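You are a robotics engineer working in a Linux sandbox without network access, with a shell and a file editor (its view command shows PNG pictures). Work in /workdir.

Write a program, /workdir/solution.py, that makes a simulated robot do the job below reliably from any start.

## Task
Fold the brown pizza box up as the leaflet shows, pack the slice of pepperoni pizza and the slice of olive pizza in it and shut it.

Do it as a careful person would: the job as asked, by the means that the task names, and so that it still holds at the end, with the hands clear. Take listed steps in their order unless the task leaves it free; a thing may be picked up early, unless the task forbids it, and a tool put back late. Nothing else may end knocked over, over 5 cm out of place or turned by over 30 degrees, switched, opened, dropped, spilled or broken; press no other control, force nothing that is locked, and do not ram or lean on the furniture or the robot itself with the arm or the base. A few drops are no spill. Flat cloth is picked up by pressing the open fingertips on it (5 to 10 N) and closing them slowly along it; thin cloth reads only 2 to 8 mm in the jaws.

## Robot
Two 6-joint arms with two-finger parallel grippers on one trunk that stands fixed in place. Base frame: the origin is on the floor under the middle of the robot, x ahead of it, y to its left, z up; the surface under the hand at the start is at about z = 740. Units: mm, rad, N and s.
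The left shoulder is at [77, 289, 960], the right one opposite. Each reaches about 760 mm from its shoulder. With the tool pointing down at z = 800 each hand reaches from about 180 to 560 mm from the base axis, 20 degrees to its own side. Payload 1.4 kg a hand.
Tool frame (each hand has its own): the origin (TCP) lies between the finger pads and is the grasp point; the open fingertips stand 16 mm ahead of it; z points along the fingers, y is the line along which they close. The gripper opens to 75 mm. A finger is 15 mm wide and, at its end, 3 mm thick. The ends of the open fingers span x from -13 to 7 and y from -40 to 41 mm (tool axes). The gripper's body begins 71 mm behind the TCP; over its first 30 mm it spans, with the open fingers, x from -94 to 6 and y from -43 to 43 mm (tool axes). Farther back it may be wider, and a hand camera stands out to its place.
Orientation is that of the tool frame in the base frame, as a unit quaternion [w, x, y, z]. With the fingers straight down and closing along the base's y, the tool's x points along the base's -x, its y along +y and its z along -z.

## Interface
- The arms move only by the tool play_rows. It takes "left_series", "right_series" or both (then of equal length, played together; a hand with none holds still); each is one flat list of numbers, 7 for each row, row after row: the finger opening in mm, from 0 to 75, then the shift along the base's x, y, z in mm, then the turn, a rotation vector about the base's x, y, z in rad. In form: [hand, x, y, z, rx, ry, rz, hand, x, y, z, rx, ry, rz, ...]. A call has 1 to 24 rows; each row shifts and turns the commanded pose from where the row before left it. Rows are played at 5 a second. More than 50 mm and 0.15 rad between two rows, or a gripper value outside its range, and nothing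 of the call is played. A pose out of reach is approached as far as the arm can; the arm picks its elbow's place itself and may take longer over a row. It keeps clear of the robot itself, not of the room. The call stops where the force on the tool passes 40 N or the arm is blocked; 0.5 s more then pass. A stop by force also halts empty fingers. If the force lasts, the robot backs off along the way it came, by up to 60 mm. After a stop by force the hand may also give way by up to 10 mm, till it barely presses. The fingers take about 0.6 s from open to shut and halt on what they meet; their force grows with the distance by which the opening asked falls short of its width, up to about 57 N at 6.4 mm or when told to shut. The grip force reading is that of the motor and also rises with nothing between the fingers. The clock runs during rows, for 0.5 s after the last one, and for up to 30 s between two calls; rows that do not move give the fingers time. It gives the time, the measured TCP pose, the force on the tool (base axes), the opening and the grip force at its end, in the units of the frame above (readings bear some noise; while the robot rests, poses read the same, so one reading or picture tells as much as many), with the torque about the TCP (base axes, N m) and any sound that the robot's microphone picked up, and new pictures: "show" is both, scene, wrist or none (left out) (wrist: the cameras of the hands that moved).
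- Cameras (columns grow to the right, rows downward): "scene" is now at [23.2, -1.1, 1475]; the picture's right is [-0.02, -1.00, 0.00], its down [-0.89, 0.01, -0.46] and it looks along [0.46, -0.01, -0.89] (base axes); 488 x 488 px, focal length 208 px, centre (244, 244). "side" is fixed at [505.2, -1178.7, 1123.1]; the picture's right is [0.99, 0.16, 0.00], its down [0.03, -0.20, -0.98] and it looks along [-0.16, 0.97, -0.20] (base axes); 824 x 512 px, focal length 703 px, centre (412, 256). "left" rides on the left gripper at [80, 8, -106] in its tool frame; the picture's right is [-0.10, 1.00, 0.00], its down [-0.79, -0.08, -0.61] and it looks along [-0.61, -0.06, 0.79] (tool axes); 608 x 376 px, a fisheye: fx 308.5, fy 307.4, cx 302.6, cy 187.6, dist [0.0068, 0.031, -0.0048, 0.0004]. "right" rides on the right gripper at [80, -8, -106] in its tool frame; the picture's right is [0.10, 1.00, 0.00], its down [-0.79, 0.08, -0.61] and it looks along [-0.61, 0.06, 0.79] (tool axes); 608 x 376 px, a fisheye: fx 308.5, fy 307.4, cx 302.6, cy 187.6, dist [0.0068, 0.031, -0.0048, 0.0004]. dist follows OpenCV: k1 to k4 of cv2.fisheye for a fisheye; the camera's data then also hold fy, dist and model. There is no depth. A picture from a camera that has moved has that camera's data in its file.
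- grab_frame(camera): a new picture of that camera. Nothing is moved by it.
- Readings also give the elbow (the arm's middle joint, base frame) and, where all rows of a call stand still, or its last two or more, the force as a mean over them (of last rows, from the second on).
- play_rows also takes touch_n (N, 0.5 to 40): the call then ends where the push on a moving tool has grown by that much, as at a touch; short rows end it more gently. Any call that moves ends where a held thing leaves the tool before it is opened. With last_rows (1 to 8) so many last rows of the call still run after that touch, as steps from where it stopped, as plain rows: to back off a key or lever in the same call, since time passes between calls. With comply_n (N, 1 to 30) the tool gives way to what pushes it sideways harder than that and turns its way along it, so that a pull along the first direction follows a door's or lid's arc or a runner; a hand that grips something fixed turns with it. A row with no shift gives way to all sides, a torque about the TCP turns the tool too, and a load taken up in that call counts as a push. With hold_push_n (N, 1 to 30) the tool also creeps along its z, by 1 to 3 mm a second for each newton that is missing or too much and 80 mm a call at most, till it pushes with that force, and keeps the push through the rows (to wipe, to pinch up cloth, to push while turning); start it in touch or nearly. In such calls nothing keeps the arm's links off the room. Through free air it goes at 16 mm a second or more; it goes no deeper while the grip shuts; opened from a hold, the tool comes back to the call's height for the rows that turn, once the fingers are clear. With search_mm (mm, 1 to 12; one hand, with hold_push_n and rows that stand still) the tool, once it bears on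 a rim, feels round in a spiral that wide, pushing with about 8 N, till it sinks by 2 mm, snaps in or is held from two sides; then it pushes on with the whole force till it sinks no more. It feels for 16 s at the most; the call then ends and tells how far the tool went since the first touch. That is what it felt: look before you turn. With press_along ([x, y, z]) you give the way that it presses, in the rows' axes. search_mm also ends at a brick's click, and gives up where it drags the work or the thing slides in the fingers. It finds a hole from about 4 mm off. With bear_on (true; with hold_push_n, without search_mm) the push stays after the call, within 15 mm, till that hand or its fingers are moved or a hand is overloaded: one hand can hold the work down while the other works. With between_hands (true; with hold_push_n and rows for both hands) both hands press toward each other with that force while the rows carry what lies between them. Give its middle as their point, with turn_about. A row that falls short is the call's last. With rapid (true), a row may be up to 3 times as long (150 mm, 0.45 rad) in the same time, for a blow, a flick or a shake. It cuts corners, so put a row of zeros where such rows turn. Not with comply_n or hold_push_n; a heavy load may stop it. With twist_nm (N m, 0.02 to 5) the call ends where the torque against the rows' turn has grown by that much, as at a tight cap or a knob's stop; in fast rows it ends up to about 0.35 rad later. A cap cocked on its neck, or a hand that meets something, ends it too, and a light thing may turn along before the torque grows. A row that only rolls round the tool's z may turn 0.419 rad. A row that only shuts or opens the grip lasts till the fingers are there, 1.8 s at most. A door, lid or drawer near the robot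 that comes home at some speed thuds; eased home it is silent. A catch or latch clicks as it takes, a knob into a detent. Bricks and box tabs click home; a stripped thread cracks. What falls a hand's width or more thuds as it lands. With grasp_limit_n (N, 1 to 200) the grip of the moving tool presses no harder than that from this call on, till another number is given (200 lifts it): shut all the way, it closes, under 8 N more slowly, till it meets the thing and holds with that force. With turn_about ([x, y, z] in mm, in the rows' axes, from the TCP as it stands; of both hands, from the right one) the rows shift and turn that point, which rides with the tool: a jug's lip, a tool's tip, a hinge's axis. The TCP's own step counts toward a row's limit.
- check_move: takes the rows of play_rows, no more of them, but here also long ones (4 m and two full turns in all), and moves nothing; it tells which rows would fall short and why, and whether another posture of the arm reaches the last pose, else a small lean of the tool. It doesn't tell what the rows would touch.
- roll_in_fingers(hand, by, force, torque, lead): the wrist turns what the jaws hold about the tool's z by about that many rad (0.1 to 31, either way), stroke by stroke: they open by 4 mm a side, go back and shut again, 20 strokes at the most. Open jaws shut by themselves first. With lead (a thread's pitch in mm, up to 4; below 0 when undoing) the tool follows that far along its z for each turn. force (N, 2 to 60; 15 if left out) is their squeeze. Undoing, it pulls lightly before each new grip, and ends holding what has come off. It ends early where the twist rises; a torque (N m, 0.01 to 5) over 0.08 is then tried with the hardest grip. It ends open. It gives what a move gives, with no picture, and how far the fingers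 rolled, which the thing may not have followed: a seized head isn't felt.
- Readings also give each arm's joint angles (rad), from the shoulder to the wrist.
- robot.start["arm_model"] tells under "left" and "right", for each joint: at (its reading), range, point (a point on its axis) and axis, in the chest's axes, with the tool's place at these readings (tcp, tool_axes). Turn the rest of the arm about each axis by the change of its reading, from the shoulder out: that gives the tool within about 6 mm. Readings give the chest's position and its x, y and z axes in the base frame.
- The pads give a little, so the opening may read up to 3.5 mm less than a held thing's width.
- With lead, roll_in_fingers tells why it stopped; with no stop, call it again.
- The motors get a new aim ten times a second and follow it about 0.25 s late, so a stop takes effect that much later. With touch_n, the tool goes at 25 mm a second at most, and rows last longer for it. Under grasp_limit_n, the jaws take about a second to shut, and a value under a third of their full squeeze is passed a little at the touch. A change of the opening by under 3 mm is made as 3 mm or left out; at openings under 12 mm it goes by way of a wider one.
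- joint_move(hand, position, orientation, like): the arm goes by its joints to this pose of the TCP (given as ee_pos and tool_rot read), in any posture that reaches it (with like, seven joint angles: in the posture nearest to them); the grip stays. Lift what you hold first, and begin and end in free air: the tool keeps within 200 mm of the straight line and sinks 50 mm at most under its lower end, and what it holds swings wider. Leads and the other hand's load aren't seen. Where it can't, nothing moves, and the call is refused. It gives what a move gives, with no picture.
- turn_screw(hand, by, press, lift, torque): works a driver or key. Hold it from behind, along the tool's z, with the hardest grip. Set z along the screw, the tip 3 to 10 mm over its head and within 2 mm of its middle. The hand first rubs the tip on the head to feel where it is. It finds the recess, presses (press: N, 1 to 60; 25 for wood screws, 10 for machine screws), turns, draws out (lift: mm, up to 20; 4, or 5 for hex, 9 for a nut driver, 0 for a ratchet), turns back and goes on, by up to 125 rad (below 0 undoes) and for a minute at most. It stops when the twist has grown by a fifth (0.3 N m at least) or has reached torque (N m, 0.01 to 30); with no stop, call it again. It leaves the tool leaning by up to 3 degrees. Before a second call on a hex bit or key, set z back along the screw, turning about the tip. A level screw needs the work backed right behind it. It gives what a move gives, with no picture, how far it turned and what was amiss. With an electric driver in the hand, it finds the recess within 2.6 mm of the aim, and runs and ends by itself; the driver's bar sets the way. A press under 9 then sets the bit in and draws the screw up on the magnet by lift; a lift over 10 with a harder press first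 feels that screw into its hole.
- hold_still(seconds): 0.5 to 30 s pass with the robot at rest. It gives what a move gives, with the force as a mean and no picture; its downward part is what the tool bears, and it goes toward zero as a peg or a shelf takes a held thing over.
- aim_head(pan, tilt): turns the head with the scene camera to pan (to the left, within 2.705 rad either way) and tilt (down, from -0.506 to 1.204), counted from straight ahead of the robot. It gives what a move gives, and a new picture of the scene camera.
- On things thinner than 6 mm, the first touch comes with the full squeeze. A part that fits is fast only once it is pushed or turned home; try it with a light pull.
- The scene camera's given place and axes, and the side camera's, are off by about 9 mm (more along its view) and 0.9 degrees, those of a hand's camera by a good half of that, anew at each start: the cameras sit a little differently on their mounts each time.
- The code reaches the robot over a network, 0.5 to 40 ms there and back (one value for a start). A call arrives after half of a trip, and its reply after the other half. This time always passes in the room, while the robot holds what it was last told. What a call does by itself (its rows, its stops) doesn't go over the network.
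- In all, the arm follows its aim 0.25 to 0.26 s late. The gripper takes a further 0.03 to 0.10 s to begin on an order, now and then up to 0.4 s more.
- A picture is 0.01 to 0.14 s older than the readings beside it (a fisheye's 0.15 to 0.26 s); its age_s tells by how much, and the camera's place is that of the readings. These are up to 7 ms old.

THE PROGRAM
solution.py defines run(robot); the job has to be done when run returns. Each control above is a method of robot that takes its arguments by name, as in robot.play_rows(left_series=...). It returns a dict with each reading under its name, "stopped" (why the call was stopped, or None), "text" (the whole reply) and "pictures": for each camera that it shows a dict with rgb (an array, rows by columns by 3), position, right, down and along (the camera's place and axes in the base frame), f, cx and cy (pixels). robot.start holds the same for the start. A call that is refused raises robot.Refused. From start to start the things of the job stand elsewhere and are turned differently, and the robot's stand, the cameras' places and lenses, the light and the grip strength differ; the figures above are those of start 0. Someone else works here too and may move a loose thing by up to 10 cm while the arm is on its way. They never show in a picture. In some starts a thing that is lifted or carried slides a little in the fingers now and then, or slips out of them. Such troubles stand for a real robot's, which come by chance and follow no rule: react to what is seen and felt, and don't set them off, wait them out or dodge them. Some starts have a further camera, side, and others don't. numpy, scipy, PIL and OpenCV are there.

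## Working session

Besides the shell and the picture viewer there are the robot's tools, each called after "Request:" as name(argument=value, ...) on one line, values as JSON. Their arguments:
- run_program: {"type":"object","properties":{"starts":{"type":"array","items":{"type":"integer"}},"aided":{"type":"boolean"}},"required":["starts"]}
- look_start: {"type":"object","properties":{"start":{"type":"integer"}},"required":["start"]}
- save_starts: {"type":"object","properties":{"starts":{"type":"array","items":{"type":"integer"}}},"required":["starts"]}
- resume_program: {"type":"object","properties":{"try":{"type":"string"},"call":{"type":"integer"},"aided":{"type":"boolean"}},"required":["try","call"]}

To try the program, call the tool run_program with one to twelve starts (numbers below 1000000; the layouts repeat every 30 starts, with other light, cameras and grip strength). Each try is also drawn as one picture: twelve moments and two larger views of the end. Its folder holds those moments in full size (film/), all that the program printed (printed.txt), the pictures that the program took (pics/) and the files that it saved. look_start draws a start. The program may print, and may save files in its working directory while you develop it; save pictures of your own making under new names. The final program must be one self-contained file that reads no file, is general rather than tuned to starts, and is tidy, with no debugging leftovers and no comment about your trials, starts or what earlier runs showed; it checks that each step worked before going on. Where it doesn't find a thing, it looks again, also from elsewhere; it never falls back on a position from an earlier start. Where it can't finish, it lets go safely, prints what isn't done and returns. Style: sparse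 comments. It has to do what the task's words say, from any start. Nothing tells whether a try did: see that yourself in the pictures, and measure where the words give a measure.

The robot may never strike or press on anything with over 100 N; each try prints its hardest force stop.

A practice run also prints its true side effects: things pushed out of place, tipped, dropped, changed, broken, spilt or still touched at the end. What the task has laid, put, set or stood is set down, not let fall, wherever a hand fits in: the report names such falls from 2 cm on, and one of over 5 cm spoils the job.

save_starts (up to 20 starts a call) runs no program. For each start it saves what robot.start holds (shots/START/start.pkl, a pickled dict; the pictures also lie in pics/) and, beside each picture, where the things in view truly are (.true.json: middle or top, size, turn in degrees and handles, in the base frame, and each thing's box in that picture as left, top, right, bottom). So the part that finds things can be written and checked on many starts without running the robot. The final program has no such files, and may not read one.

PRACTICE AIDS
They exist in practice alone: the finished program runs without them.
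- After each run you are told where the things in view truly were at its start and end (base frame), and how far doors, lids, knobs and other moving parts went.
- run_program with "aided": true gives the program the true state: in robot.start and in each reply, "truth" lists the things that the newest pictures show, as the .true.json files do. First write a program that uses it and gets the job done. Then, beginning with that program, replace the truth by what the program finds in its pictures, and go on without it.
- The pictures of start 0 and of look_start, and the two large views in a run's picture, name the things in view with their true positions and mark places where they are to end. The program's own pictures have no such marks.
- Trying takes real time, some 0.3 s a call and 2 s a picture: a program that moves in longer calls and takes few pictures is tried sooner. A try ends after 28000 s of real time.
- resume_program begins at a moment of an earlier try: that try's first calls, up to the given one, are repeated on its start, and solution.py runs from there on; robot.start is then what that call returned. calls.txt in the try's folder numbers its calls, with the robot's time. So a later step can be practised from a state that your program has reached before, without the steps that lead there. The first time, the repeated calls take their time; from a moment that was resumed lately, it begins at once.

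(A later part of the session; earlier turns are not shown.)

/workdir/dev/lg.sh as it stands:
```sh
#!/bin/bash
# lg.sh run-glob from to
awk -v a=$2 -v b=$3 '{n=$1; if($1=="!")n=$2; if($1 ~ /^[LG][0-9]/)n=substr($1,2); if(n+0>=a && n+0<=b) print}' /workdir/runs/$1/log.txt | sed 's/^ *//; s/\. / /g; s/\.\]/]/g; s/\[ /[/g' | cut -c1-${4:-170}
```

```bash
cd /workdir && grep -n "^S[0-9]\|^G[0-9]\|^!" runs/117_start238/log.txt | awk -F: '{print $2":"$3}' | sed -n '1,200p' | cut -c1-150 | tail -75; cat dev/harness.py
```

```text
! 89 stopped in row 22 (left hand): the force on the tool passed its limit at 40 N (the readings are from after the
! 91 FAILED stopped in row 22 (left hand): the force on the to raise_side
! 409 stopped in row 24 (right hand): the held thing left the tool; the commanded pose is now the measured one
! 412 stopped in row 16 (right hand): the held thing left the tool; the commanded pose is now the measured one
! 415 stopped in row 12 (right hand): the held thing left the tool; the commanded pose is now the measured one
! 422 heard click, click:
! 465 stopped in row 2 (left hand): the force on the tool passed its limit at 40 N (the readings are from after the 
! 467 FAILED stopped in row 2 (left hand): the force on the too crease
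! 666 stopped in row 2 (right hand): the force on the tool passed its limit at 40 N (the readings are from after the
! 668 FAILED stopped in row 2 (right hand): the force on the to pack
! 674 stopped in row 5 (right hand): the held thing left the tool; the commanded pose is now the measured one
! 676 FAILED stopped in row 5 (right hand): the held thing left let_go
! 716 stopped in row 5 (right hand): the held thing left the tool; the commanded pose is now the measured one
! 718 FAILED stopped in row 5 (right hand): the held thing left pack
! 757 stopped in row 5 (right hand): the held thing left the tool; the commanded pose is now the measured one
! 759 FAILED stopped in row 5 (right hand): the held thing left pack
! 803 stopped in row 2 (right hand): the held thing left the tool; the commanded pose is now the measured one
! 805 FAILED stopped in row 2 (right hand): the held thing left pack
import pickle,time,os,builtins,traceback
from scipy.optimize import least_squares
np.set_printoptions(precision=1,suppress=True,linewidth=200)
def print(*a,**k):
    with open('log.txt','a') as f: builtins.print(*a,file=f)
TN={'front':'front wall','top':'wall top','inner':'inner wall','back':'back wall','lid':'lid','flap':'lid flap'}
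for _s,_n in((1,'right'),(-1,'left')):
    TN.update({('side',_s):_n+' side',('front ear',_s):_n+' front ear',('back ear',_s):_n+' back ear',('wing',_s):_n+' lid wing'})
def short(n): return n if isinstance(n,str) else ''.join(w[0] for w in n[0].split())+('+' if n[1]>0 else '-')
class Abort(Exception): pass
class Spy:
    KNOWN=('stopped','text','clock','truth','pictures','taken','chest','head pan','left_','right_','left joints allow','right joints allow','stops so far')
    def __init__(s,robot,n=0):
        s.r=robot;s.start=robot.start;s.Refused=robot.Refused;s.n=n;s.A={};s.job=None;s.played=None,n;s.note(robot.start)
    def note(s,r):
        s.clock=r.get('clock',0);s.last=r;s.T={t['name']:t for t in r.get('truth',[])}
        s.live={h:s.T['brown pizza box '+TN[h]]['now'] for h in HINGES if 'brown pizza box '+TN[h] in s.T}
        ch={h:v for h,v in s.live.items() if abs(v-s.A.get(h,0))>1.5};s.A.update(ch);return ch
    def place(s):
        b=s.T.get('brown pizza box')
        if not b: return None
        a=[(np.array(s.T['brown pizza box '+TN[h]]['pivot'][:2]),PANELS[h][1][:2]) for h in('front','back',('side',1),('side',-1)) if h in s.live]+[(np.array(b['centre'][:2]),np.zeros(2))]
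        return least_squares(lambda x:np.r_[np.concatenate([x[:2]+turn(Z,x[2])[:2,:2]@q-p for p,q in a]),deg(x[2])-b['yaw']],[*b['centre'][:2],rad(b['yaw'])]).x
    def __getattr__(s,name):
        f=getattr(s.r,name)
        def g(**kw):
            try: r=f(**kw)
            except s.Refused as e:
                print('! refused',name,e);raise
            s.n+=1;ch=s.note(r)
            if name=='play_rows': s.played=r,s.n
            if r.get('stopped'): print(f'! {s.n}',r['stopped'][:110])
            for k in r:
                if not k.startswith(s.KNOWN): print(f'! {s.n}',k,str(r[k])[:120])
            if name=='play_rows' and s.job:
                st=[x for x in traceback.extract_stack()[:-1] if x.name not in('play','slice_picture','settle','visit','look','glance','viewpoint','insist','still_picture','box_picture')][-1];b=s.T.get('brown pizza box',{});B=turn(Z,s.job.box.x[2]);o=''
                for a in s.job.arms.values():
                    a.read(r)
                    if a.side+'_series' in kw: o+=f" {a.side[0]}{np.round((a.pose()[0]-vec(*s.job.box.x[:2],741.4))@B)} lag{a.lag()@B} w{a.width} g{r.get(a.side+'_grip_force')} F{np.round(vec(*r.get(a.side+'_mean force',r[a.side+'_force']))@B)}"
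                print(f'    {s.n} {st.name}:{st.lineno}{re.sub(r"  +"," ",o)} |',' '.join(f'{short(h)}={v:.0f}' for h,v in ch.items()) if st.name not in('seat_tabs',) else ' '.join(f'{s.live.get(h,-1):.1f}' for h in(*FRONT,*SIDES,*FRONT_EARS))+' tab%.2f/%.2f'%tuple(sum(l*upward(a,-1) for l,a in zip((48.2,6.8,49.2),np.cumsum([s.live.get(h,0) for h in FRONT])))[1:]),*map(int,b.get('centre',[])),b.get('yaw'),b.get('tilt'))
            if STRICT and ('held thing' not in (r.get('stopped') or 'held thing') or any('out of reach' in k for k in r)): raise Abort('stop')
            return r
        return g
class Dev(Job):
    offset=None
    def play(s,**k):
        while FINE and traceback.extract_stack()[-2].name==FINE and any(len(a.rows)>2 for a in s.arms.values()):
            rest={a:a.rows[2:] for a in s.arms.values()}
            for a in rest: del a.rows[2:]
            super().play(**k)
            for a in rest: a.rows=rest[a]
        super().play(**k)
        if FAILAT and s.robot.n>=FAILAT[0]:
            del FAILAT[0]
            for a in s.arms.values(): s.take_up(a);a.forget_plan()
            raise Failed('injected')
    def picture(s,camera):
        v=super().picture(camera);r=s.robot;os.makedirs('v',exist_ok=True);pic=dict(r.last['pictures'][camera]);cv2.imwrite(f'v/{r.n:04d}_{camera}.jpg',pic.pop('rgb')[...,::-1],[1,97,cv2.IMWRITE_JPEG_SAMPLING_FACTOR,0x111111])
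        v.rec=dict(n=r.n,cam=camera,pic=pic,x=s.box.x.copy(),cov=s.box.cov.astype('f8'),arms={k:(a.q,a.drift,a.width) for k,a in s.arms.items()},live=r.live,A=dict(r.A),place=r.place(),offset=s.offset,board=s.board,T={k:t for k,t in r.T.items() if 'pizza box ' not in k or 'leaflet' in k},by=[x.name for x in traceback.extract_stack()[-7:-1] if x.name not in('glance','still_picture')],hinges=None)
        pickle.dump(v.rec,open(f'v/{r.n:04d}.pkl','wb'));return v
    def track(s,view,hinges=(),held=False):
        view.rec.update(hinges=hinges,held=held,fixed=set(s.box.fixed));pickle.dump(view.rec,open(f'v/{view.rec["n"]:04d}.pkl','wb'))
        w=s.box.locate(view,hinges,held);ok=w>0.3;r=s.robot;o=f'  L{r.n} {view.name[0]} {"ok" if ok else "NO"}{w:.2f}';t=r.place();bad=False
        if t is not None and s.offset is not None:
            e=(s.box.place-t-s.offset)*vec(1,1,57.3);o+=f' e{e}'
            if np.abs(e*vec(1,1,2)).max()>7:
                bad=True
                if RESCUE: s.box.adopt(np.r_[t+s.offset,s.box.folds,view.rec['x'][17:]],s.box.cov)
        for h,v in r.live.items():
            d=s.box.angle(h)-v
            if h in hinges or abs(d)>4: o+=f' {short(h)}={v:.0f}{d:+.0f}'
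            if abs(d)>4:
                bad|=abs(d)>9
                if RESCUE: s.box.expect(h,v,1.5)
        print(o,'BAD' if bad else '');return ok or RESCUE
    def turned_out(s,arm,hoped,*feared):
        real=s.box.recognise;r=s.robot
        def spied(view,states,h):
            view.rec.update(states=states,fixed=set(s.box.fixed));pickle.dump(view.rec,open(f'v/{view.rec["n"]:04d}.pkl','wb'))
            st=real(view,states,h);t=r.place()
            print(f'  L{r.n} recognise',None if st is None else states.index(st),'' if t is None or s.offset is None else (s.box.place-t-s.offset)*vec(1,1,57.3),*[f'{short(h)}={s.box.angle(h):.0f}/{r.A.get(h,0):.0f}' for h in hoped]);return st
        s.box.recognise=spied
        try: return super().turned_out(arm,hoped,*feared)
        finally: del s.box.recognise
    def seat_tabs(s,arm,way):
        s.extra=(arm.side,vars(way));save(s,7.5);super().seat_tabs(arm,way)
    def lay(s,arm,way,place):
        if DROP and DROP.pop(0):
            s.move(arm,way.pose(66,0),place,step=12);s.play();arm.load=None;arm.grip(arm.width+12);s.play();arm.load=way,place;arm.grip(0,15);s.play();raise Failed('test drop')
        super().lay(arm,way,place)
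    def true_slice(s,kind):
        t=s.robot.T.get(f'slice of {kind} pizza')
        if kind==UPTURNED: t=next((dict(t,yaw=t['yaw']+180) for k,t in s.robot.T.items() if 'slice' in k and t['tilt']>150),None)
        if t is None or s.offset is None: return None
        p=vec(*t['centre'][:2],0)-vec(*s.origin[:2],0);return vec(*(turn(Z,s.offset[2])@p)[:2]+s.origin[:2]+s.offset[:2],rad(t['yaw'])+s.offset[2])
    def survey(s):
        ok=super().survey();print('  survey',ok);r=s.robot;t=r.place()
        if t is not None: s.origin=t;s.offset=s.box.place-t;print('  offset',s.offset*vec(1,1,57.3))
        print('  box',s.box.place*vec(1,1,57.3),'board',s.board*vec(1,1,57.3),'leaflet',s.things[0][0],'edge',s.edge[0][0].round(),s.edge[1]);return ok
    def prepare(s,*a,**k):
        t=time.process_time();o=super().prepare(*a,**k);n=len(o)//2
        print('  plan',s.box.place*vec(1,1,57.3),*[f'{x.side[0]}:{type(w).__name__}'+','.join(f'{k[:3]}{np.round(v)}' for k,v in vars(w).items() if k in('offset','flip','pitch','along','lean','heading','twist','grip','berth','cost')) for x,w in zip(o[:n],o[n:])],f'{time.process_time()-t:.0f}s');return o
    def carry(s,arm,way,path):
        print('  carry',arm.side[0],getattr(way,'wall','drag'),path[0]*vec(1,1,57.3),path[-1]*vec(1,1,57.3));super().carry(arm,way,path)
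    def report(s,e):
        s.planner.caution=0 if isinstance(e,OutOfReach) else min(s.planner.caution+5,12)
        print('!',s.robot.n,'FAILED',str(e)[:50],*[f'{x.name}:{x.lineno}' for x in traceback.extract_tb(e.__traceback__)][1:])
        if STRICT: raise Abort('failed')
    def check_surroundings(s,views):
        old=s.board,s.leaflet;super().check_surroundings(views)
        for n,a,b in zip(('board','leaflet'),old,(s.board,s.leaflet)):
            if a is not None and a is not b: print('!',s.robot.n,'MOVED',n,a,b)
def flat(o): return {k:v for k,v in vars(o).items() if k not in('robot','arms','left','right','box','chain','planner')}
uid=time.time()
def save(job,i):
    spy=job.robot;r,n=spy.played;name=f'ck{i}' if i%1==0 else f'ck{i}_{spy.n}'
    pickle.dump((tuple(r['left_joint angles'])+tuple(r['right_joint angles'])+(r['clock'],),uid,name),open(name+'.key','wb'))
    pickle.dump((n,i,dict(spy.start,pictures={k:dict(p,rgb=p['rgb'][:2,:2]) for k,p in spy.start['pictures'].items()}),spy.A,[flat(o) for o in(job,job.left,job.right,job.box)]),open(name+'.pkl','wb'))
def run(robot):
    spy=Spy(robot);first=0;key=tuple(robot.start['left_joint angles'])+tuple(robot.start['right_joint angles'])+(robot.start['clock'],)
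    if robot.start['clock']>1:
        import glob
        C=[pickle.load(open(f,'rb')) for f in glob.glob('/workdir/runs/*/ck*.key')];_,run_,k=min((np.abs(np.array(c[0])-key).sum(),c[1],c[2]) for c in C)
        f=[f for f in glob.glob('/workdir/runs/*/ck*.key') if pickle.load(open(f,'rb'))[1:]==(run_,k)][0]
        if 'FROM' in globals(): f='/workdir/runs/%s.key'%FROM[2]
        spy.n,first,spy.start,spy.A,D=pickle.load(open(f[:-3]+'pkl','rb'));job=Dev(spy);print('RESUMED',f)
        for o,d in zip((job,job.left,job.right,job.box),D): vars(o).update(d)
        job.things=[leaflet_block(job.leaflet),*board_blocks(job.board)]
        if 'FROM' in globals():
            rec=pickle.load(open('/workdir/runs/%s/v/%04d.pkl'%FROM[:2],'rb'));job.box.adopt(rec['x'],rec['cov']);spy.n=FROM[1];spy.A=rec['A'];vars(job).update(FROM[3])
            for a in job.arms.values(): a.read(robot.start);a.opening=a.width;job.take_up(a);a.forget_plan()
    else: job=Dev(spy)
    real=find_slice
    def spied(view,kind,floor,*a):
        p,m=real(view,kind,floor,*a);t=job.true_slice(kind);e=None if t is None else vec(*(p-t)[:2],deg(wrap(p[2]-t[2])));print(f'  S{spy.n}',kind,p*vec(1,1,57.3),f'{m:.2f}',e)
        return (t,1) if RESCUE and t is not None and np.abs(e).max()>14 else (p,m)
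    globals()['find_slice']=spied
    real2=gauge_slice
    def spied2(view,kind,place,floor,sq):
        p,m=real2(view,kind,place,floor,sq);t=job.true_slice(kind);T=spy.T.get(f'slice of {kind} pizza',{})
        view.rec.update(gauge=(kind,place,floor));pickle.dump(view.rec,open(f'v/{view.rec["n"]:04d}.pkl','wb'))
        print(f'  G{spy.n}',kind,f'{m:.2f} sq{sq} floor {floor:.0f} moved',within(place,p)*vec(1,1,57.3),'err',None if t is None else vec(*(p-t)[:2],deg(wrap(p[2]-t[2]))),T.get('centre',[0,0,749])[2]-749,T.get('tilt'));return p,m
    globals()['gauge_slice']=spied2
    spy.job=job
    try:
        if 'exp' in globals(): return exp(job)
        for i,step in enumerate(job.steps()):
            if i<first: continue
            if i>=LAST: break
            if i>first:
                save(job,i)
            print(f'STEP {i} call {spy.played[1]} {spy.clock:.0f}s cpu{time.process_time():.0f}',step[0])
            if not job.achieve(*step[1:]): raise Failed(step[0])
        job.finish()
        print('END done',spy.n,spy.clock)
    except Exception as e:
        print('END',spy.n,repr(e),[f'{x.name}:{x.lineno}' for x in traceback.extract_tb(e.__traceback__)][1:])
        if not STRICT: job.finish()
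    spy.grab_frame(camera='scene');print('FINAL',' '.join(f'{short(h)}={v:.0f}' for h,v in {**spy.A,**spy.live}.items()))
```

```bash
cd /workdir && dev/lg.sh 117_start238 683 910 175 | grep -v "travel:\|inspect:\|^L[0-9]\|spot_slices\|find_slices\|sight:\|take:2519\|sq0.83" | head -120; grep -n "  S[0-9]" runs/117_start238/log.txt | cut -c1-100 | head -40
```

```text
G704 olive 0.88 sq0.99 floor 12 moved [-0.8  1.1  0.4] err [-4.1  4  -0.8] 12.0 0
G708 olive 0.89 sq0.99 floor 12 moved [-1.6  0.6 -0.7] err [-5.8  3.9 -1.5] 12.0 0
709 take:2523 r[60 -227 18] lag[-1.6 0.6 -1.9] w66.8 g0.1 F[-0 -1 2] |  392 139 741 14.0 0
710 take:2523 r[58 -227 15] lag[-0.3 0.8 0.5] w66.8 g0.0 F[-2 -2 2] |  392 139 741 14.0 0
711 nip:1224 r[58 -227 14] lag[0.1 0.4 1.5] w45.5 g3.6 F[-2 -1 0] |  392 139 741 14.0 0
712 nip:1224 r[58 -227 16] lag[0.9 0.6 3.8] w45.5 g3.4 F[0 -0 -1] |  392 139 741 14.0 0
713 check_hold:2483 r[57 -226 33] lag[1.8 -0.2 3.6] w45.5 g3.9 F[-0 -1 -2] |  392 139 741 14.0 0
G715 olive 0.80 sq0.9 floor 30 moved [0  0.1 0.4] err [-7.7  3.8 -1.2] 30.0 0
! 716 stopped in row 5 (right hand): the held thing left the tool; the commanded pose is now the measured one
716 serve:2500 r[59 -226 86] lag[0.2 -0.4 -2.2] w24.3 g0.0 F[-1 -0 -1] |  392 139 741 14.0 0
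! 718 FAILED stopped in row 5 (right hand): the held thing left pack:2468 serve:2500 visit:1244 play:2804 play:1160
719 nip:1224 r[60 -226 87] lag[0.1 -0.5 0 ] w0.0 g45.6 F[-0 -0 -0] |  392 139 741 14.0 0
G743 olive 0.89 sq0.99 floor 12 moved [-0.6  0.6 -0.5] err [-2.3  2.7 -0.7] 12.0 0
G749 olive 0.88 sq0.99 floor 12 moved [-1  -1.1 -0.8] err [-2.9  1.3 -1.5] 12.0 0
750 take:2523 r[62 -221 18] lag[0.4 -0.7 -2.9] w64.1 g0.1 F[0 -0 0] |  392 139 741 14.0 0
751 take:2523 r[60 -222 14] lag[1.8 -0.2 0.9] w64.1 g0.1 F[-2 -0 2] |  392 139 741 14.0 0
752 nip:1224 r[60 -222 14] lag[1.4 0.4 0.5] w48.8 g3.0 F[-2 -0 2] |  392 139 741 14.0 0
753 nip:1224 r[61 -223 17] lag[1.6 1.5 1.5] w48.8 g3.6 F[1 1 -1] |  392 139 741 14.0 0
754 check_hold:2483 r[60 -223 30] lag[2.8 1.9 4.7] w48.8 g3.7 F[-0 -0 -1] |  392 139 741 14.0 0
G756 olive 0.88 sq0.9 floor 29 moved [1.6 -0.2  2.1] err [-3.6  0  -0.8] 29.0 1
! 757 stopped in row 5 (right hand): the held thing left the tool; the commanded pose is now the measured one
757 serve:2500 r[62 -222 76] lag[-0.8 0.6 7 ] w32.2 g0.0 F[1 1 -0] |  392 139 741 14.0 0
! 759 FAILED stopped in row 5 (right hand): the held thing left pack:2468 serve:2500 visit:1244 play:2804 play:1160
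760 nip:1224 r[63 -222 76] lag[0 0 0] w0.0 g6.3 F[0 0 -0] |  392 139 741 14.0 0
G787 olive 0.90 sq0.99 floor 12 moved [-2.3 -0.3 -0.7] err [-1.2 -8.9 -0.1] 12.0 0
G791 olive 0.87 sq0.99 floor 12 moved [0.6 1.3 0.1] err [-1.1 -7.5  0 ] 12.0 0
792 take:2523 r[58 -221 15] lag[2.8 0.9 0.9] w66.6 g0.3 F[-0 1 3] |  392 139 741 14.0 0
793 take:2523 r[58 -221 15] lag[3 0.9 0.9] w66.8 g0.2 F[-0 1 2] |  392 139 741 14.0 0
794 take:2523 r[57 -221 15] lag[3 0.4 0.9] w66.8 g0.2 F[-1 -0 2] |  392 139 741 14.0 0
795 take:2523 r[57 -221 15] lag[3 0.4 0.9] w66.8 g0.4 F[-1 0 3] |  392 139 741 14.0 0
796 nip:1224 r[61 -220 15] lag[-0.3 -0.4 1 ] w42.3 g3.1 F[-1 -0 1] |  392 139 741 14.0 0
797 nip:1224 r[59 -220 19] lag[1.4 0.1 1.4] w42.1 g2.0 F[1 0 -1] |  392 139 741 14.0 0
798 check_hold:2483 r[58 -221 33] lag[2 0.3 3.6] w42.1 g1.8 F[1 1 -2] |  392 139 741 14.0 0
G800 olive 0.80 sq0.9 floor 30 moved [0.8 1  0.9] err [-3.6 -7.1 -0.2] 30.0 0
801 serve:2500 r[59 -222 82] lag[0.4 1.3 2 ] w42.1 g1.9 F[-0 -1 -1] |  392 139 741 14.0 0
! 803 stopped in row 2 (right hand): the held thing left the tool; the commanded pose is now the measured one
803 serve:2501 r[-4 -14 92] lag[-3.9 -4 -4.7] w31.7 g0.0 F[-2 -2 -1] |  392 139 741 14.0 0
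! 805 FAILED stopped in row 2 (right hand): the held thing left pack:2468 serve:2501 look:1935 glance:1930 box_picture:1920 still_picture:1915 play:2804 play:1160
806 nip:1224 r[-6 -14 91] lag[-0.7 0.8 0 ] w0.0 g18.2 F[1 1 0] |  392 139 741 14.0 0
G832 olive 0.93 sq0.99 floor 3 moved [-1.4  0.5 -0 ] err [0.3  0.1 -0.8] 3.0 0
G835 olive 0.93 sq0.99 floor 3 moved [-0  -0.2  0.6] err [0.4 -0  -0.2] 3.0 0
836 take:2523 l[-12 -7 5] lag[0.5 0.8 -0.9] w57.1 g0.0 F[-0 -0 0] |  392 139 741 14.0 0
837 nip:1224 l[-13 -7 3] lag[1.1 0.5 -0.8] w40.9 g3.8 F[0 0 2] |  392 139 741 14.0 0
838 nip:1224 l[-12 -7 10] lag[0.6 1.1 -1.8] w40.9 g4.0 F[0 0 -1] |  392 139 741 14.0 0
839 check_hold:2483 l[-11 -9 26] lag[-1.1 2.5 -1.7] w40.9 g4.2 F[-0 0 -2] |  392 139 741 14.0 0
G841 olive 0.92 sq0.9 floor 26 moved [0.1 -0.4 -0.5] err [0.5 -1.1 -1.1] 25.0 0
842 serve:2500 l[-9 -10 84] lag[-3.2 4 -2.7] w40.9 g4.6 F[1 -1 -3] |  392 139 741 14.0 0
844 serve:2501 l[-16 16 82] lag[-0.2 1 -0.5] w40.9 g4.0 F[1 -1 -1] |  392 139 741 14.0 0
G847 olive 0.93 sq0.9 floor 82 moved [-0.3 -0.6 -0.5] err [0.5  0.8 -1.6] 81.0 0
848 serve:2508 l[-18 30 38] lag[0.4 -0.1 0.3] w40.9 g4.4 F[1 -1 -1] |  392 139 741 14.0 0
849 lay:2541 l[-20 31 13] lag[2 -1.3 0 ] w40.9 g3.7 F[-0 -0 1] |  392 139 741 14.0 0
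850 lay:2541 l[-14 28 14] lag[-3.5 2 -0.3] w40.9 g4.6 F[-1 1 -0] |  392 139 741 14.0 0
851 lay:2541 l[-19 31 12] lag[1.5 -1.4 1.2] w40.9 g3.7 F[-0 0 0] |  392 139 741 14.0 0
852 lay:2541 l[-19 30 12] lag[0.4 -0.2 0.5] w40.9 g3.6 F[1 -1 -2] |  392 139 741 14.0 0
853 lay:2543 l[-19 31 7] lag[0.9 -0.9 -1.5] w40.9 g4.4 F[0 1 -1] |  392 139 741 14.0 0
854 lay:2546 l[-18 30 6] lag[0.3 -0.5 -1 ] w52.9 g0.1 F[-0 -0 1] |  392 139 741 14.0 0
855 serve:2512 l[-15 28 90] lag[-3.3 1.9 -3.7] w52.9 g0.2 F[-1 -0 -1] |  392 139 741 14.0 0
G878 pepperoni 0.93 sq0.99 floor 12 moved [1.1 -1.1  0.5] err [-4.5 -9.5  0.4] 12.0 0
G883 pepperoni 0.93 sq0.99 floor 12 moved [-0.6 -0.8 -0.4] err [-4.2 -8.5  0 ] 12.0 0
884 take:2523 r[-43 -286 18] lag[-0.2 0.1 -1.6] w64.1 g0.0 F[-0 -1 0] |  392 139 741 14.0 0
885 nip:1224 r[-43 -286 16] lag[0.3 0.2 -1.9] w49.5 g1.9 F[-0 -0 3] |  392 139 741 14.0 0
886 nip:1224 r[-45 -287 17] lag[2.5 1 3.5] w43.9 g7.6 F[0 0 -2] |  392 139 741 14.0 0
887 check_hold:2483 r[-46 -287 31] lag[2.7 0.6 5.3] w43.9 g8.1 F[-1 0 -1] |  392 139 741 14.0 0
G889 pepperoni 0.85 sq0.9 floor 28 moved [1.2 -3.5  0.8] err [-6.1 -7   0.8] 26.0 1
890 serve:2500 r[-44 -290 80] lag[2.3 0.3 3.9] w43.9 g7.1 F[0 1 -0] |  392 139 741 14.0 0
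892 serve:2501 r[10 -19 83] lag[3.2 0.8 3.7] w43.9 g7.8 F[-3 -2 -1] |  392 139 741 14.0 0
G895 pepperoni 0.86 sq0.9 floor 80 moved [-0.2  0.2  0.2] err [4.3 1.1 0.5] 76.0 1
896 serve:2508 r[9 -34 36] lag[2.3 4.5 5.4] w43.9 g7.6 F[3 2 -0] |  392 139 741 14.0 0
897 serve:2508 r[12 -31 39] lag[0.7 1 2.3] w43.9 g7.6 F[2 2 0] |  392 139 741 14.0 0
898 lay:2541 r[9 -32 13] lag[2.9 2.6 3.2] w43.9 g7.9 F[-1 -0 0] |  392 139 741 14.0 0
899 lay:2541 r[7 -33 11] lag[3.5 2.4 4.2] w43.9 g7.7 F[-2 -2 -0] |  392 139 741 14.0 0
900 lay:2541 r[9 -32 14] lag[1.5 1.4 1.9] w43.9 g7.4 F[-3 -2 -1] |  392 139 741 14.0 0
901 lay:2541 r[12 -30 16] lag[-1.7 0.1 -3 ] w43.9 g7.2 F[-0 -1 -1] |  392 139 741 14.0 0
902 lay:2543 r[10 -29 7] lag[1.6 -0 1.2] w43.9 g8.0 F[-0 0 -1] |  392 139 741 14.0 0
903 lay:2546 r[10 -29 7] lag[2 -0.6 1.2] w56.0 g0.2 F[-0 -1 1] |  392 139 741 14.0 0
904 serve:2512 r[15 -29 95] lag[-3.3 -0.9 -5.5] w56.0 g0.0 F[-0 -0 -1] |  392 139 741 14.0 0
630:  S621 pepperoni [ 404.8 -140.6 -160.3] 0.86 [-6.7 -7.6 -1.1]
631:  S621 pepperoni [ 404.8 -140.5 -159.3] 0.86 [-6.7 -7.5 -0.1]
632:  S621 olive [496.  -81.8  22.4] 0.85 [-6.7 -4.4 -0.3]
633:  S621 olive [496.  -81.7  22.6] 0.85 [-6.7 -4.4 -0.2]
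655:  S642 pepperoni [ 405.5 -130.8 -159.2] 0.91 [-6.   2.2  0. ]
656:  S642 pepperoni [ 405.7 -130.6 -160.6] 0.90 [-5.8  2.3 -1.3]
702:  S686 pepperoni [ 417.  -146.2   68.4] 0.57 [   6.5  -10.2 -133.4]
703:  S686 pepperoni [ 417.7 -145.7   69.3] 0.57 [   7.2   -9.8 -132.5]
704:  S686 olive [502.7 -77.8  23.2] 0.84 [-0.1 -0.4  0.4]
705:  S686 olive [503.1 -78.   23.1] 0.84 [ 0.3 -0.6  0.3]
709:  S690 pepperoni [520.  -23.5 -56.4] 0.50 [109.5 112.4 101.9]
710:  S690 pepperoni [508.  -79.3  21.6] 0.63 [ 97.5  56.6 179.8]
714:  S694 pepperoni [ 407.7 -139.3 -158.4] 0.90 [-2.7 -3.4 -0.1]
715:  S694 pepperoni [ 408.2 -139.  -158.7] 0.90 [-2.3 -3.1 -0.4]
719:  S698 olive [499.7 -74.   21.3] 0.88 [-3.1  3.4 -1.4]
720:  S698 olive [499.8 -74.1  21.6] 0.88 [-3.   3.3 -1.1]
750:  S727 pepperoni [ 417.9 -147.    73.4] 0.60 [   7.5  -11.1 -128.4]
751:  S727 pepperoni [ 418.  -147.    73.7] 0.60 [   7.5  -11.1 -128. ]
752:  S727 olive [500.4 -67.3  20.1] 0.84 [-0.4 -1.  -0.7]
753:  S727 olive [500.4 -67.3  20.1] 0.84 [-0.4 -1.  -0.6]
757:  S731 pepperoni [458.1 -24.3  37.7] 0.55 [  47.6  111.6 -164.1]
758:  S731 pepperoni [502.8 -68.3  19.5] 0.63 [ 92.3  67.6 177.7]
762:  S735 pepperoni [ 407.6 -138.8 -158.8] 0.89 [-2.9 -2.9 -0.5]
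763:  S735 pepperoni [ 407.4 -139.  -158.3] 0.89 [-3.1 -3.1  0. ]
767:  S739 olive [499.3 -64.   20.5] 0.87 [-1.5  2.4 -0.2]
768:  S739 olive [499.3 -64.   20.5] 0.87 [-1.5  2.4 -0.2]
798:  S768 pepperoni [ 418.2 -145.8   73.5] 0.60 [   7.8   -9.9 -128.2]
799:  S768 pepperoni [ 418.3 -145.4   74.7] 0.60 [   7.9   -9.4 -127. ]
800:  S768 olive [497.7 -59.1  18.8] 0.84 [-0.1  0.3  1.1]
801:  S768 olive [497.2 -58.9  18.7] 0.84 [-0.6  0.5  0.9]
805:  S772 pepperoni [510.3  -6.5 -59.7] 0.48 [ 99.8 129.4  98.5]
806:  S772 pepperoni [500.9 -61.2  19.3] 0.63 [ 90.4  74.7 177.5]
810:  S776 pepperoni [ 406.6 -139.  -158.8] 0.89 [-3.9 -3.1 -0.6]
811:  S776 pepperoni [ 406.5 -139.  -158.6] 0.89 [-4.  -3.1 -0.4]
816:  S781 olive [498.7 -67.2  18.4] 0.83 [ 0.8 -7.8  0.6]
817:  S781 olive [498.7 -67.3  18.4] 0.83 [ 0.9 -8.   0.6]
851:  S814 pepperoni [ 416.  -134.6 -111.8] 0.56 [ 5.5  1.3 46.4]
852:  S814 pepperoni [ 416.  -134.5 -112.2] 0.56 [ 5.5  1.4 46. ]
853:  S814 olive [ 404.3 -111.9  150.6] 0.42 [  23.7 -238.1   76.9]
854:  S814 olive [ 404.3 -111.7  148.8] 0.42 [  23.6 -237.9   75.1]
```

```bash
cd /workdir
cat src/b_arm.py; sed -n "$(grep -n '^class Chain' src/a_geo.py | cut -d: -f1),$(grep -n '^class View' src/a_geo.py | cut -d: -f1)p" src/a_geo.py
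```

```text
LINK_MASS = vec(1.47, 0.98, 0.47, 0.40, 0.75)
STIFFNESS = vec(80, 80, 80, 10, 10, 10) * 1e3
JOINT_MARGIN = vec(0.1, 0.1, 0.1, 0.08, 0.1, 0.06)
HOME = vec(0.4, 0.7, 1.5, 0.9, 1.57, 0.0)


class Arm:
    """One arm: its error model, its planned rows, and the pose that it was last told."""

    # Joint offsets, joint gains, backlash, shift of the base, shift and turn of the camera.
    MEAN = np.r_[np.zeros(12), vec(-3, -1, 0, -1, 0, -1.5) / 1e3, np.zeros(9)]
    SPREAD = np.r_[vec(20, 25, 25, 45, 45, 50) / 1e3, np.full(6, 0.01), np.full(6, 0.0012),
                   2, 2, 4, np.full(3, 6.0), np.full(3, 0.009)]

    def __init__(self, start, side):
        self.side, self.sign = side, 1 if side == "left" else -1
        self.chain = Chain(start, side)
        self.errors = self.MEAN.copy()
        self.read(start)
        self.told = self.chain.pose(self.q)
        self.q_told, self.q_plan = self.q.copy(), self.q.copy()
        self.drift, self.trail, self.rows = np.zeros(6), np.zeros((2, 6)), []
        self.opening, self.push, self.aside, self.load = 75.0, np.zeros(6), np.zeros(3), None
        view = View(start["pictures"][side], side)
        w, x, y, z = start[side + "_tool_rot"]
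        r = Rotation.from_quat([x, y, z, w]).as_matrix()
        self.mount = r.T @ (view.p - start[side + "_ee_pos"]) - TIP * Z, r.T @ view.r

    def read(self, reply):
        self.q = np.array(reply[self.side + "_joint angles"])[JOINTS]
        self.width, self.force = reply[self.side + "_width"], reply[self.side + "_force"]

    def true_joints(self, q, errors):
        return q + errors[:6] + errors[6:12] * (q - HOME) + errors[12:18] * self.drift

    def pose(self, q=None, errors=None):
        errors = self.errors if errors is None else errors
        p, r = self.chain.pose(self.true_joints(self.q if q is None else q, errors))
        return p + errors[18:21], r

    def lag(self):
        return self.pose(self.q_plan)[0] - self.pose()[0]

    def balls(self, q, opening=None):
        opening = self.opening if opening is None else opening
        return self.chain.balls(self.true_joints(q, self.errors), opening) + self.errors[18:21]

    def camera(self, q=None, errors=None):
        errors = self.errors if errors is None else errors
        p, r = self.pose(q, errors)
        return p + r @ (self.mount[0] + errors[21:24]), r @ rot_exp(errors[24:]) @ self.mount[1]

    def solve(self, p, r):
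        """Joint readings for stacked true poses, and the room (rad) to the nearest limit."""
        e, chain = self.errors, self.chain
        q, spare = chain.solve(p - e[18:21], r)
        q = (q - self.true_joints(np.zeros(6), e)) / (1 + e[6:12])
        room = np.minimum(q - chain.low, chain.high - q) - JOINT_MARGIN
        return q, np.minimum(room.min(-1), (spare - 6) / 100)

    def dead_band(self, q):
        """How far each joint trails its aim through friction."""
        p, r, points, axes = self.chain.frames(q)
        centres = np.vstack([(points[1:4] + points[2:5]) / 2, points[5], p + r @ vec(-35, 0, -100)])
        load = abs(LINK_MASS @ cross(centres - points[1], 9.81e-3 * Z) @ axes[1])
        return vec(5, 3 + 2.1 * load, 15, 13, 10, 9) / 1e3

    def lead(self, q):
        band = self.dead_band(q) + np.where(self.drift > 0, *self.trail)
        return self.drift * band + self.chain.torques(q, self.push) / STIFFNESS

    def last_aim(self):
        return self.rows[-1][0] if self.rows else self.q_told

    def add_aim(self, aim):
        aim = np.clip(aim, self.chain.low + 0.03, self.chain.high - 0.03)
        last = self.last_aim()
        (p0, r0), (p1, r1) = self.chain.pose(last), self.chain.pose(aim)
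        count = int(max(norm(p1 - p0) / 45, norm(rot_log(r1 @ r0.T)) / 0.135)) + 1
        self.rows += [(last + (aim - last) * (i + 1) / count, self.opening) for i in range(count)]

    def add(self, q):
        self.drift = np.clip(self.drift + (q - self.q_plan) / 0.002, -1, 1)
        self.q_plan = q
        self.add_aim(q + self.lead(q))

    def line(self, p=None, r=None, opening=None, push=None, step=30.0, rows=1):
        """Plan a straight move of the fingertips; push is the force to press with at its end."""
        p0, r0 = self.pose(self.q_plan)
        p, r = p0 if p is None else p, r0 if r is None else r
        spin = rot_log(r @ r0.T)
        pushes = self.push, self.push if push is None else np.r_[push, 0, 0, 0][:6]
        openings = self.opening, self.opening if opening is None else opening
        harder = norm(pushes[1][:3]) - norm(pushes[0][:3])
        count = int(np.ceil(max(rows, norm(p - p0) / step, norm(spin) / 0.11, harder / 3)))
        for t in np.arange(1, count + 1) / count:
            self.push = pushes[0] + (pushes[1] - pushes[0]) * t
            self.opening = openings[0] + (openings[1] - openings[0]) * t
            q, room = self.solve(p0 + (p - p0) * t, rot_exp(spin * t) @ r0)
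            if room < -0.25:
                raise Failed(f"a pose is out of the {self.side} arm's reach")
            self.add(q)

    def shift(self, by, **options):
        self.line(self.pose(self.q_plan)[0] + by, **options)

    def withdraw(self, distance, opening=None):
        """Stop pressing, open, and draw the fingers back along themselves."""
        self.line(push=np.zeros(3), rows=2)
        if opening is not None:
            self.grip(opening)
        self.shift(-distance * self.pose(self.q_plan)[1][:, 2], step=15)

    def retreat(self):
        """Let go and draw back as far as the arm can, along the fingers and then upward."""
        with suppress(Failed):
            self.withdraw(30, min(75, self.width + 25) if self.width > 1.5 else None)
        with suppress(Failed):
            self.shift(45 * Z, step=15)

    def grip(self, opening, rows=3):
        self.opening = opening
        self.wait(rows)

    def wait(self, rows):
        self.rows += [(self.last_aim(), self.opening)] * rows

    def trim(self):
        """Learn from what the joints still lack, and plan a row that takes it up."""
        error, band = self.q_plan - self.q, self.dead_band(self.q)
        self.trail += np.array([self.drift > 0.9, self.drift < -0.9]) * error * self.drift
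        self.trail = np.clip(self.trail, -0.4 * band, 0.6 * band)
        self.drift = np.where(np.abs(error) > 0.003, np.sign(error), self.drift)
        self.add_aim(self.q_plan + self.lead(self.q_plan))

    def series(self, count):
        self.wait(max(0, count - len(self.rows)))
        values = []
        for self.q_told, opening in self.rows[:count]:
            p, r = self.chain.pose(self.q_told)
            p = p + self.aside
            shift = p - TIP * r[:, 2] - self.told[0] + TIP * self.told[1][:, 2]
            values += [np.clip(opening, 0, 75), *shift, *rot_log(r @ self.told[1].T)]
            self.told = p, r
        del self.rows[:count]
        return [float(v) for v in values]

    def resume(self, rows):
        """Go on with these rows from where a stop has left the arm."""
        aim, opening = rows[0]
        self.rows = [(q, opening) for q in np.linspace(self.q_told, aim, 9)[1:]] + rows[1:]

    def forget_plan(self):
        self.rows, self.push, self.drift, self.aside = [], np.zeros(6), np.zeros(6), np.zeros(3)
        self.q_plan = self.q.copy()
class Chain:
    """Nominal kinematics of one arm for stacks of poses; the end frame is at the fingertips."""

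    UPPER, FORE, CRANK, WRIST = 264.0, 252.2, 0.2402, vec(-44.1, 0, -182.3)
    # Balls that cover the hand: place in the tool frame, radius, and the finger they ride on.
    HAND = np.array([[x, side * y, z, radius, side * rides] for x, y, z, radius, rides in [
        (0, 1, -6, 7, 1), (-14, 6, -45, 20, 1), (1, 53, -76, 12, 0), (-89, 53, -76, 12, 0),
        (-44, 38, -85, 26, 0), (-70, 0, -85, 26, 0), (-18, 0, -85, 26, 0), (-44, 0, -130, 30, 0),
        (45, 0, -135, 10, 0), (87, 0, -139, 20, 0), (-44, 0, -182, 36, 0)]
        for side in ((1, -1) if y else (1,))], float)
    RADII = np.r_[HAND[:, 3], 37, 52, 43, 43, 43, 45, 45, 43, 43]

    def __init__(self, start, side):
        model = start["arm_model"][side]
        points = np.array(model["point"]) + start["chest position"]
        self.low, self.high = np.array(model["range"])[JOINTS].T
        self.sign, self.foot = 1 if side == "left" else -1, vec(*points[0, :2], points[1, 2])

    def frames(self, q):
        swing, lift, bend, nod, tilt, roll = np.moveaxis(q, -1, 0)
        radial = np.stack([np.cos(swing), -self.sign * np.sin(swing), 0 * swing], -1)
        across, pitch = cross(Z, radial), lift + bend + nod
        shoulder = self.foot + 20 * radial
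        elbow = shoulder + self.UPPER * slope(radial, lift)
        knuckle = elbow + self.FORE * slope(radial, lift + bend - self.CRANK)
        way, out = slope(radial, pitch), slope(radial, pitch - np.pi / 2)
        z = way * np.sin(tilt)[..., None] - self.sign * across * np.cos(tilt)[..., None]
        x = self.sign * cross(z, out) * np.sin(roll)[..., None] - out * np.cos(roll)[..., None]
        r, wrist, zero = np.stack([x, cross(z, x), z], -1), knuckle + 74 * way, 0 * z
        points = np.stack([self.foot + zero, shoulder, elbow, knuckle, wrist, wrist], -2)
        axes = np.stack([zero - self.sign * Z, across, across, across,
                         self.sign * out, -self.sign * z], -2)
        return wrist - r @ self.WRIST, r, points, axes

    def pose(self, q):
        return self.frames(q)[:2]

    def torques(self, q, push):
        p, _, points, axes = self.frames(q)
        return dot(axes, cross(p[..., None, :] - points, push[..., None, :3]) + push[..., None, 3:])

    def balls(self, q, opening):
        p, r, points, axes = self.frames(q)
        hand = self.HAND[:, :3] + np.multiply.outer(opening, self.HAND[:, 4:] * Y / 2)
        shoulder, elbow, knuckle, wrist = (points[..., i, :] for i in (1, 2, 3, 4))
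        fore = 0.944 * (elbow - knuckle) + 0.231 * cross(axes[..., 2, :], elbow - knuckle)
        arm = [wrist + 64 * self.sign * axes[..., 4, :]]
        arm += [knuckle + fore * t for t in np.linspace(0, 1, 5)]
        arm += [elbow + (shoulder - elbow) * t for t in (0, 0.25, 0.5)]
        return np.concatenate([p[..., None, :] + hand @ r.swapaxes(-1, -2), np.stack(arm, -2)], -2)

    def solve(self, p, r):
        """Joint angles, and the reach (mm) that is left."""
        wrist = p + r @ self.WRIST
        radial, z = unit((wrist - self.foot) * vec(1, 1, 0)), r[..., 2]
        pitch = np.arctan2(dot(z, radial), z[..., 2]) % (2 * np.pi)
        out = slope(radial, pitch - np.pi / 2)
        span = wrist - 74 * slope(radial, pitch) - self.foot - 20 * radial
        length, upper, fore = norm(span, axis=-1), self.UPPER, self.FORE
        cosine = (length ** 2 - upper ** 2 - fore ** 2) / (2 * upper * fore)
        bend = np.arccos(np.clip(cosine, -1, 0.97))
        lift = (np.arctan2(dot(span, radial), span[..., 2])
                - np.arctan2(fore * np.sin(bend), upper + fore * np.cos(bend)))
        bend = bend + self.CRANK
        q = [-self.sign * np.arctan2(radial[..., 1], radial[..., 0]), lift, bend,
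             pitch - lift - bend, np.arccos(np.clip(self.sign * dot(z, cross(radial, Z)), -1, 1)),
             self.sign * np.arctan2(dot(r[..., 0], cross(z, out)), -dot(r[..., 0], out))]
        return np.stack(q, -1), upper + fore - length


class View:
```

```bash
cd /workdir && sed -n 1,215p src/g_job.py; sed -n 528,546p src/g_job.py
```

```text
KINDS = "pepperoni", "olive"
SLICE_RIM = np.vstack([np.linspace((0, -49.5, 0), (side * 31.4, 44.4, 0), 12) for side in (1, -1)]
                      + [grid(range(-20, 21, 10), [49], [0])])
SIDES, FRONT_EARS, BACK_EARS, WINGS = (
    [(name, 1), (name, -1)] for name in ("side", "front ear", "back ear", "wing"))
FRONT = "front", "top", "inner"
ROLLED = dict.fromkeys((*FRONT, *SIDES, *FRONT_EARS), (90, 0))
UNROLLED = [{**dict(zip(FRONT, folds)), **dict.fromkeys(SIDES, (76, 3)),
             **dict.fromkeys(FRONT_EARS, (86, 7))}
            for folds in ([(46, 9), (45, 12), (52, 12)], [(45, 9), (38, 12), (5, 8)],
                          [(38, 10), (4, 5), (2, 3)], [(0, 0)] * 3)]
SHUT = {"back": (88, 1), "lid": (94, 3), "flap": (85, 0), **dict.fromkeys(WINGS, (93, 0))}
OPEN = [{"back": (back, 8), "lid": (lid, 8), "flap": (flap, 9)} for back, lid, flap in (
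    (52, 55, 28), (52, 55, 58), (38, 42, 50), (42, 22, 58), (42, 2, 58), (18, 0, 58))]


def room_in_box(places):
    """How far slices at these places in the box keep from where the wings and the flap go."""
    return (vec(79, 80) - np.abs(placed(places, SLICE_RIM)[..., :2] - vec(0, 2))).min((-1, -2))


def fingers_fit(place):
    """Whether the open fingers find room beside a slice at that place in the box."""
    return np.abs(placed(place, grid((-42, 42), (-10, 30), [0]))[:, :2]).max() < 84


def free_berths(taken):
    """The best place in the box for each turn of a slice, beside one that is or will be there."""
    berths = []
    for angle in rad(np.arange(0, 360, 30)):
        places = grid(*[np.arange(-48, 49, 6)] * 2, [angle])
        opposite = places * vec(-1, -1, 1) + np.pi * Z
        others = placed(opposite if taken is None else taken[None], SLICE_RIM)
        between = norm(placed(places, SLICE_RIM)[:, :, None] - others[:, None], axis=-1).min((1, 2))
        room = np.minimum(room_in_box(places), between - 11)
        berths.append((places[room.argmax()], room.max()))
    return [(place, room) for place, room in berths if room > 1]


class Job(Rig):
    """The steps of the job; each looks first, acts, and tells whether it has worked."""

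    def __init__(self, robot):
        super().__init__(robot)
        self.planner, self.lowered = Planner(self), False
        self.walls, self.laid, self.slices, self.board, self.leaflet = [], set(), {}, None, None

    def track(self, view, hinges=(), held=False):
        return self.box.locate(view, hinges, held) > 0.3

    def still_picture(self, arm):
        arm.wait(2)
        self.play()
        return self.picture(arm.side)

    def box_picture(self, arm):
        """A hand's picture, in which other things of the card's colour are marked, too."""
        view = self.still_picture(arm)
        board = grid((-82, 0, 82), range(-132, 133, 66), (0, 22))
        view.paint(view.free, placed(self.board, board), 0)
        if arm.load:
            (p, r), grip = arm.pose(), arm.load[0]
            rim = np.vstack([SLICE_RIM * vec(1.3, 1.2, 1) + height * Z for height in (-8, 24)])
            view.paint(view.free, p + (rim - grip.p) @ grip.r @ r.T, 0)
        return view

    def glance(self, arm, *hinges, held=False):
        return self.track(self.box_picture(arm), hinges, held)

    def look(self, arm, *hinges):
        """Check on the box; where the picture shows too little of it, also from elsewhere."""
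        before, posture, opening = self.box.place, arm.q_plan, arm.opening
        if not self.glance(arm, *hinges):
            self.inspect(arm, within(before, arm.pose()[0]) * vec(0.7, 0.7, 0) + 20 * Z, *hinges)
        if apart(before, self.box.place) > 40:
            raise Failed("the box has moved")
        if arm.q_plan is not posture:
            arm.grip(opening)
            self.travel(arm, posture)

    def viewpoint(self, arm, spot, place=None, unlike=(), distances=(110, 160)):
        """Bring a hand's camera over a spot, in a posture near the present one or unlike some."""
        ways = Viewer.ways(spot, distances)
        marks, q = self.planner.rate(arm, ways, self.box.place if place is None else place)
        marks += np.minimum(self.room(arm, q[:, 0]), 0) * 3
        if len(unlike):
            marks += 12 * np.min([norm((q[:, 0] - old) * vec(1, 1, 1, 1, 2, 0.6), axis=1)
                                  for old in unlike], 0)
        else:
            marks -= 3 * norm(q[:, 0] - arm.q, axis=1)
        if marks.max() < -60:
            raise OutOfReach(f"the {arm.side} camera can't get near")
        self.visit(arm, ways[marks.argmax()].pose, place)

    def inspect(self, arm, spot, *hinges):
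        tried = []
        for _ in range(3):
            if arm.load:
                arm.shift(40 * Z, step=14)
            else:
                self.viewpoint(arm, spot, unlike=tried)
            if self.glance(arm, *hinges):
                return
            tried.append(arm.q)
        raise Failed("the box can't be made out")

    def turned_out(self, arm, hoped, *feared):
        """Look whether the box has the folds hoped for."""
        tried = []
        self.box.loosen(3)
        for _ in range(4):
            self.viewpoint(arm, vec(0, -40, 35), unlike=tried)
            state = self.box.recognise(self.box_picture(arm), (hoped, *feared), len(tried) < 2)
            if state:
                return state is hoped
            tried.append(arm.q)
        raise Failed("the box can't be made out")

    def hand_for(self, place):
        return min(self.arms.values(), key=lambda arm: norm(arm.chain.foot[:2] - place[:2]))

    def overview(self):
        """A scene picture with the arms out of the way, and the box's place in it."""
        for arm in self.arms.values():
            self.park(arm)
        for pan, tilt in ((0.4, 1.1), (-0.4, 1.1), (0, 0.9), (0, 1.1)):
            scene = self.picture("scene")
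            place, mark = find_box(scene, self.box.folds)
            if mark > 0.33:
                return scene, vec(*place[:2], wrap(place[2]))
            with suppress(self.robot.Refused, AttributeError):
                self.robot.aim_head(pan=pan, tilt=tilt)
        raise Failed("the box isn't in sight")

    def find_again(self):
        self.box.loosen(8)
        arm = self.hand_for(self.box.place)
        try:
            self.park(self.other(arm))
            self.inspect(arm, 20 * Z)
        except Failed:
            self.box.x[:3] = self.overview()[1]
            self.box.loosen(15)
            self.inspect(self.hand_for(self.box.place), 20 * Z)

    def survey(self):
        """Find the things, and learn each arm's errors from how its camera sees the flat blank."""
        self.box = Tracker(self.arms)
        scene, first = self.overview()
        self.box.x[:3] = first
        self.box.update(scene, first)
        self.note_surroundings([scene])
        views = []
        for arm in sorted(self.arms.values(), key=lambda arm: -arm.sign * first[1]):
            tried = []
            spots = sorted(grid([0], (-110, -30, 50, 130, 210), [0]),
                           key=lambda spot: norm(placed(first, spot[None]) - arm.chain.foot))
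            for spot in (spots[0], spots[3], spots[1], spots[2], spots[0], spots[1]):
                with suppress(OutOfReach):
                    self.viewpoint(arm, spot, unlike=tried,
                                   distances=(90, 140) if tried else (190,))
                    view = self.box_picture(arm)
                    self.box.see_fingertips(view)
                    views += [view] * self.box.calibrate(view, 48 if tried else 98)
                    tried.append(arm.q)
            self.park(arm)
        scene, last = self.overview()
        self.note_surroundings([scene, *views])
        return len(views) > 6 and apart(last, self.box.place) < 12

    def note_surroundings(self, views):
        self.board, self.leaflet = None, None
        self.check_surroundings(views)
        self.edge = find_table_edge(views[0], self.box.place)

    def check_surroundings(self, views):
        self.board = find_board(views[0], self.box.frames(), self.board)[0]
        self.leaflet = find_leaflet(views, self.leaflet)[0]
        self.things = [leaflet_block(self.leaflet), *board_blocks(self.board)]

    def prepare(self, *roles, enough=-7, **options):
        """Choose the hands and ways for a step, and first slide the box to where they reach."""
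        self.check_surroundings([self.picture("scene")])
        for _ in range(4):
            _, arms, ways, carry = self.planner.choose(roles, self.walls, enough, **options)
            if not arms:
                break
            if not carry:
                self.park(self.other(arms[-1]))
                return *arms, *ways
            self.carry(*carry)
            enough -= 8
        raise OutOfReach("the hands find no room")

    def carry(self, arm, way, path):
        self.park(self.other(arm))
        if self.walls:
            height = 29 if self.slices else 14
            rest = self.pinch(arm, way, way.wall, height)
            hold = way.pose(height + 2)
        else:
            self.visit(arm, way.pose(72))
            self.look(arm)
            self.move(arm, way.pose(12), step=12)
            self.move(arm, way.pose(2, -8 * Z), rows=7)
            ahead = unit(vec(*(path[-1] - path[0])[:2], 0)) @ turn(Z, path[0, 2])
            hold = way.pose(2, 2.5 * ahead - 8 * Z)
        for place in path[1:]:
            self.move(arm, hold, place, step=10)
        self.settle(arm, 3)
        self.box.x[:3] = path[-1]
        self.box.loosen(5 if self.walls else 20)
        arm.withdraw(62, max(arm.opening, 45))
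        if self.walls:
            self.box.expect(way.wall, rest, 5)
            return True
        self.check_ears()
        return False

    def floor_at(self, place):
        if (np.abs(within(self.box.place, place)[:2]) < 88).all():
            return CARD
        return BOARD[2] * (np.abs(within(self.board, place)) < BOARD + 12)[:2].all()

    def slice_picture(self, arm):
        """A hand's picture, without the red of the box's shaded walls and of upright slices."""
        view = self.still_picture(arm)
        for name, (p, r) in list(self.box.frames().items())[1:]:
            view.paint(view.redness, p + PANELS[name][3] @ r.T, 0)
        for place in (self.slices[kind] for kind in KINDS if kind in self.slices):
            rim = 1.1 * SLICE_RIM + (self.floor_at(place) + SLICE_TOP) * Z
            view.paint(view.redness, placed(place, rim), 0)
        return view
```

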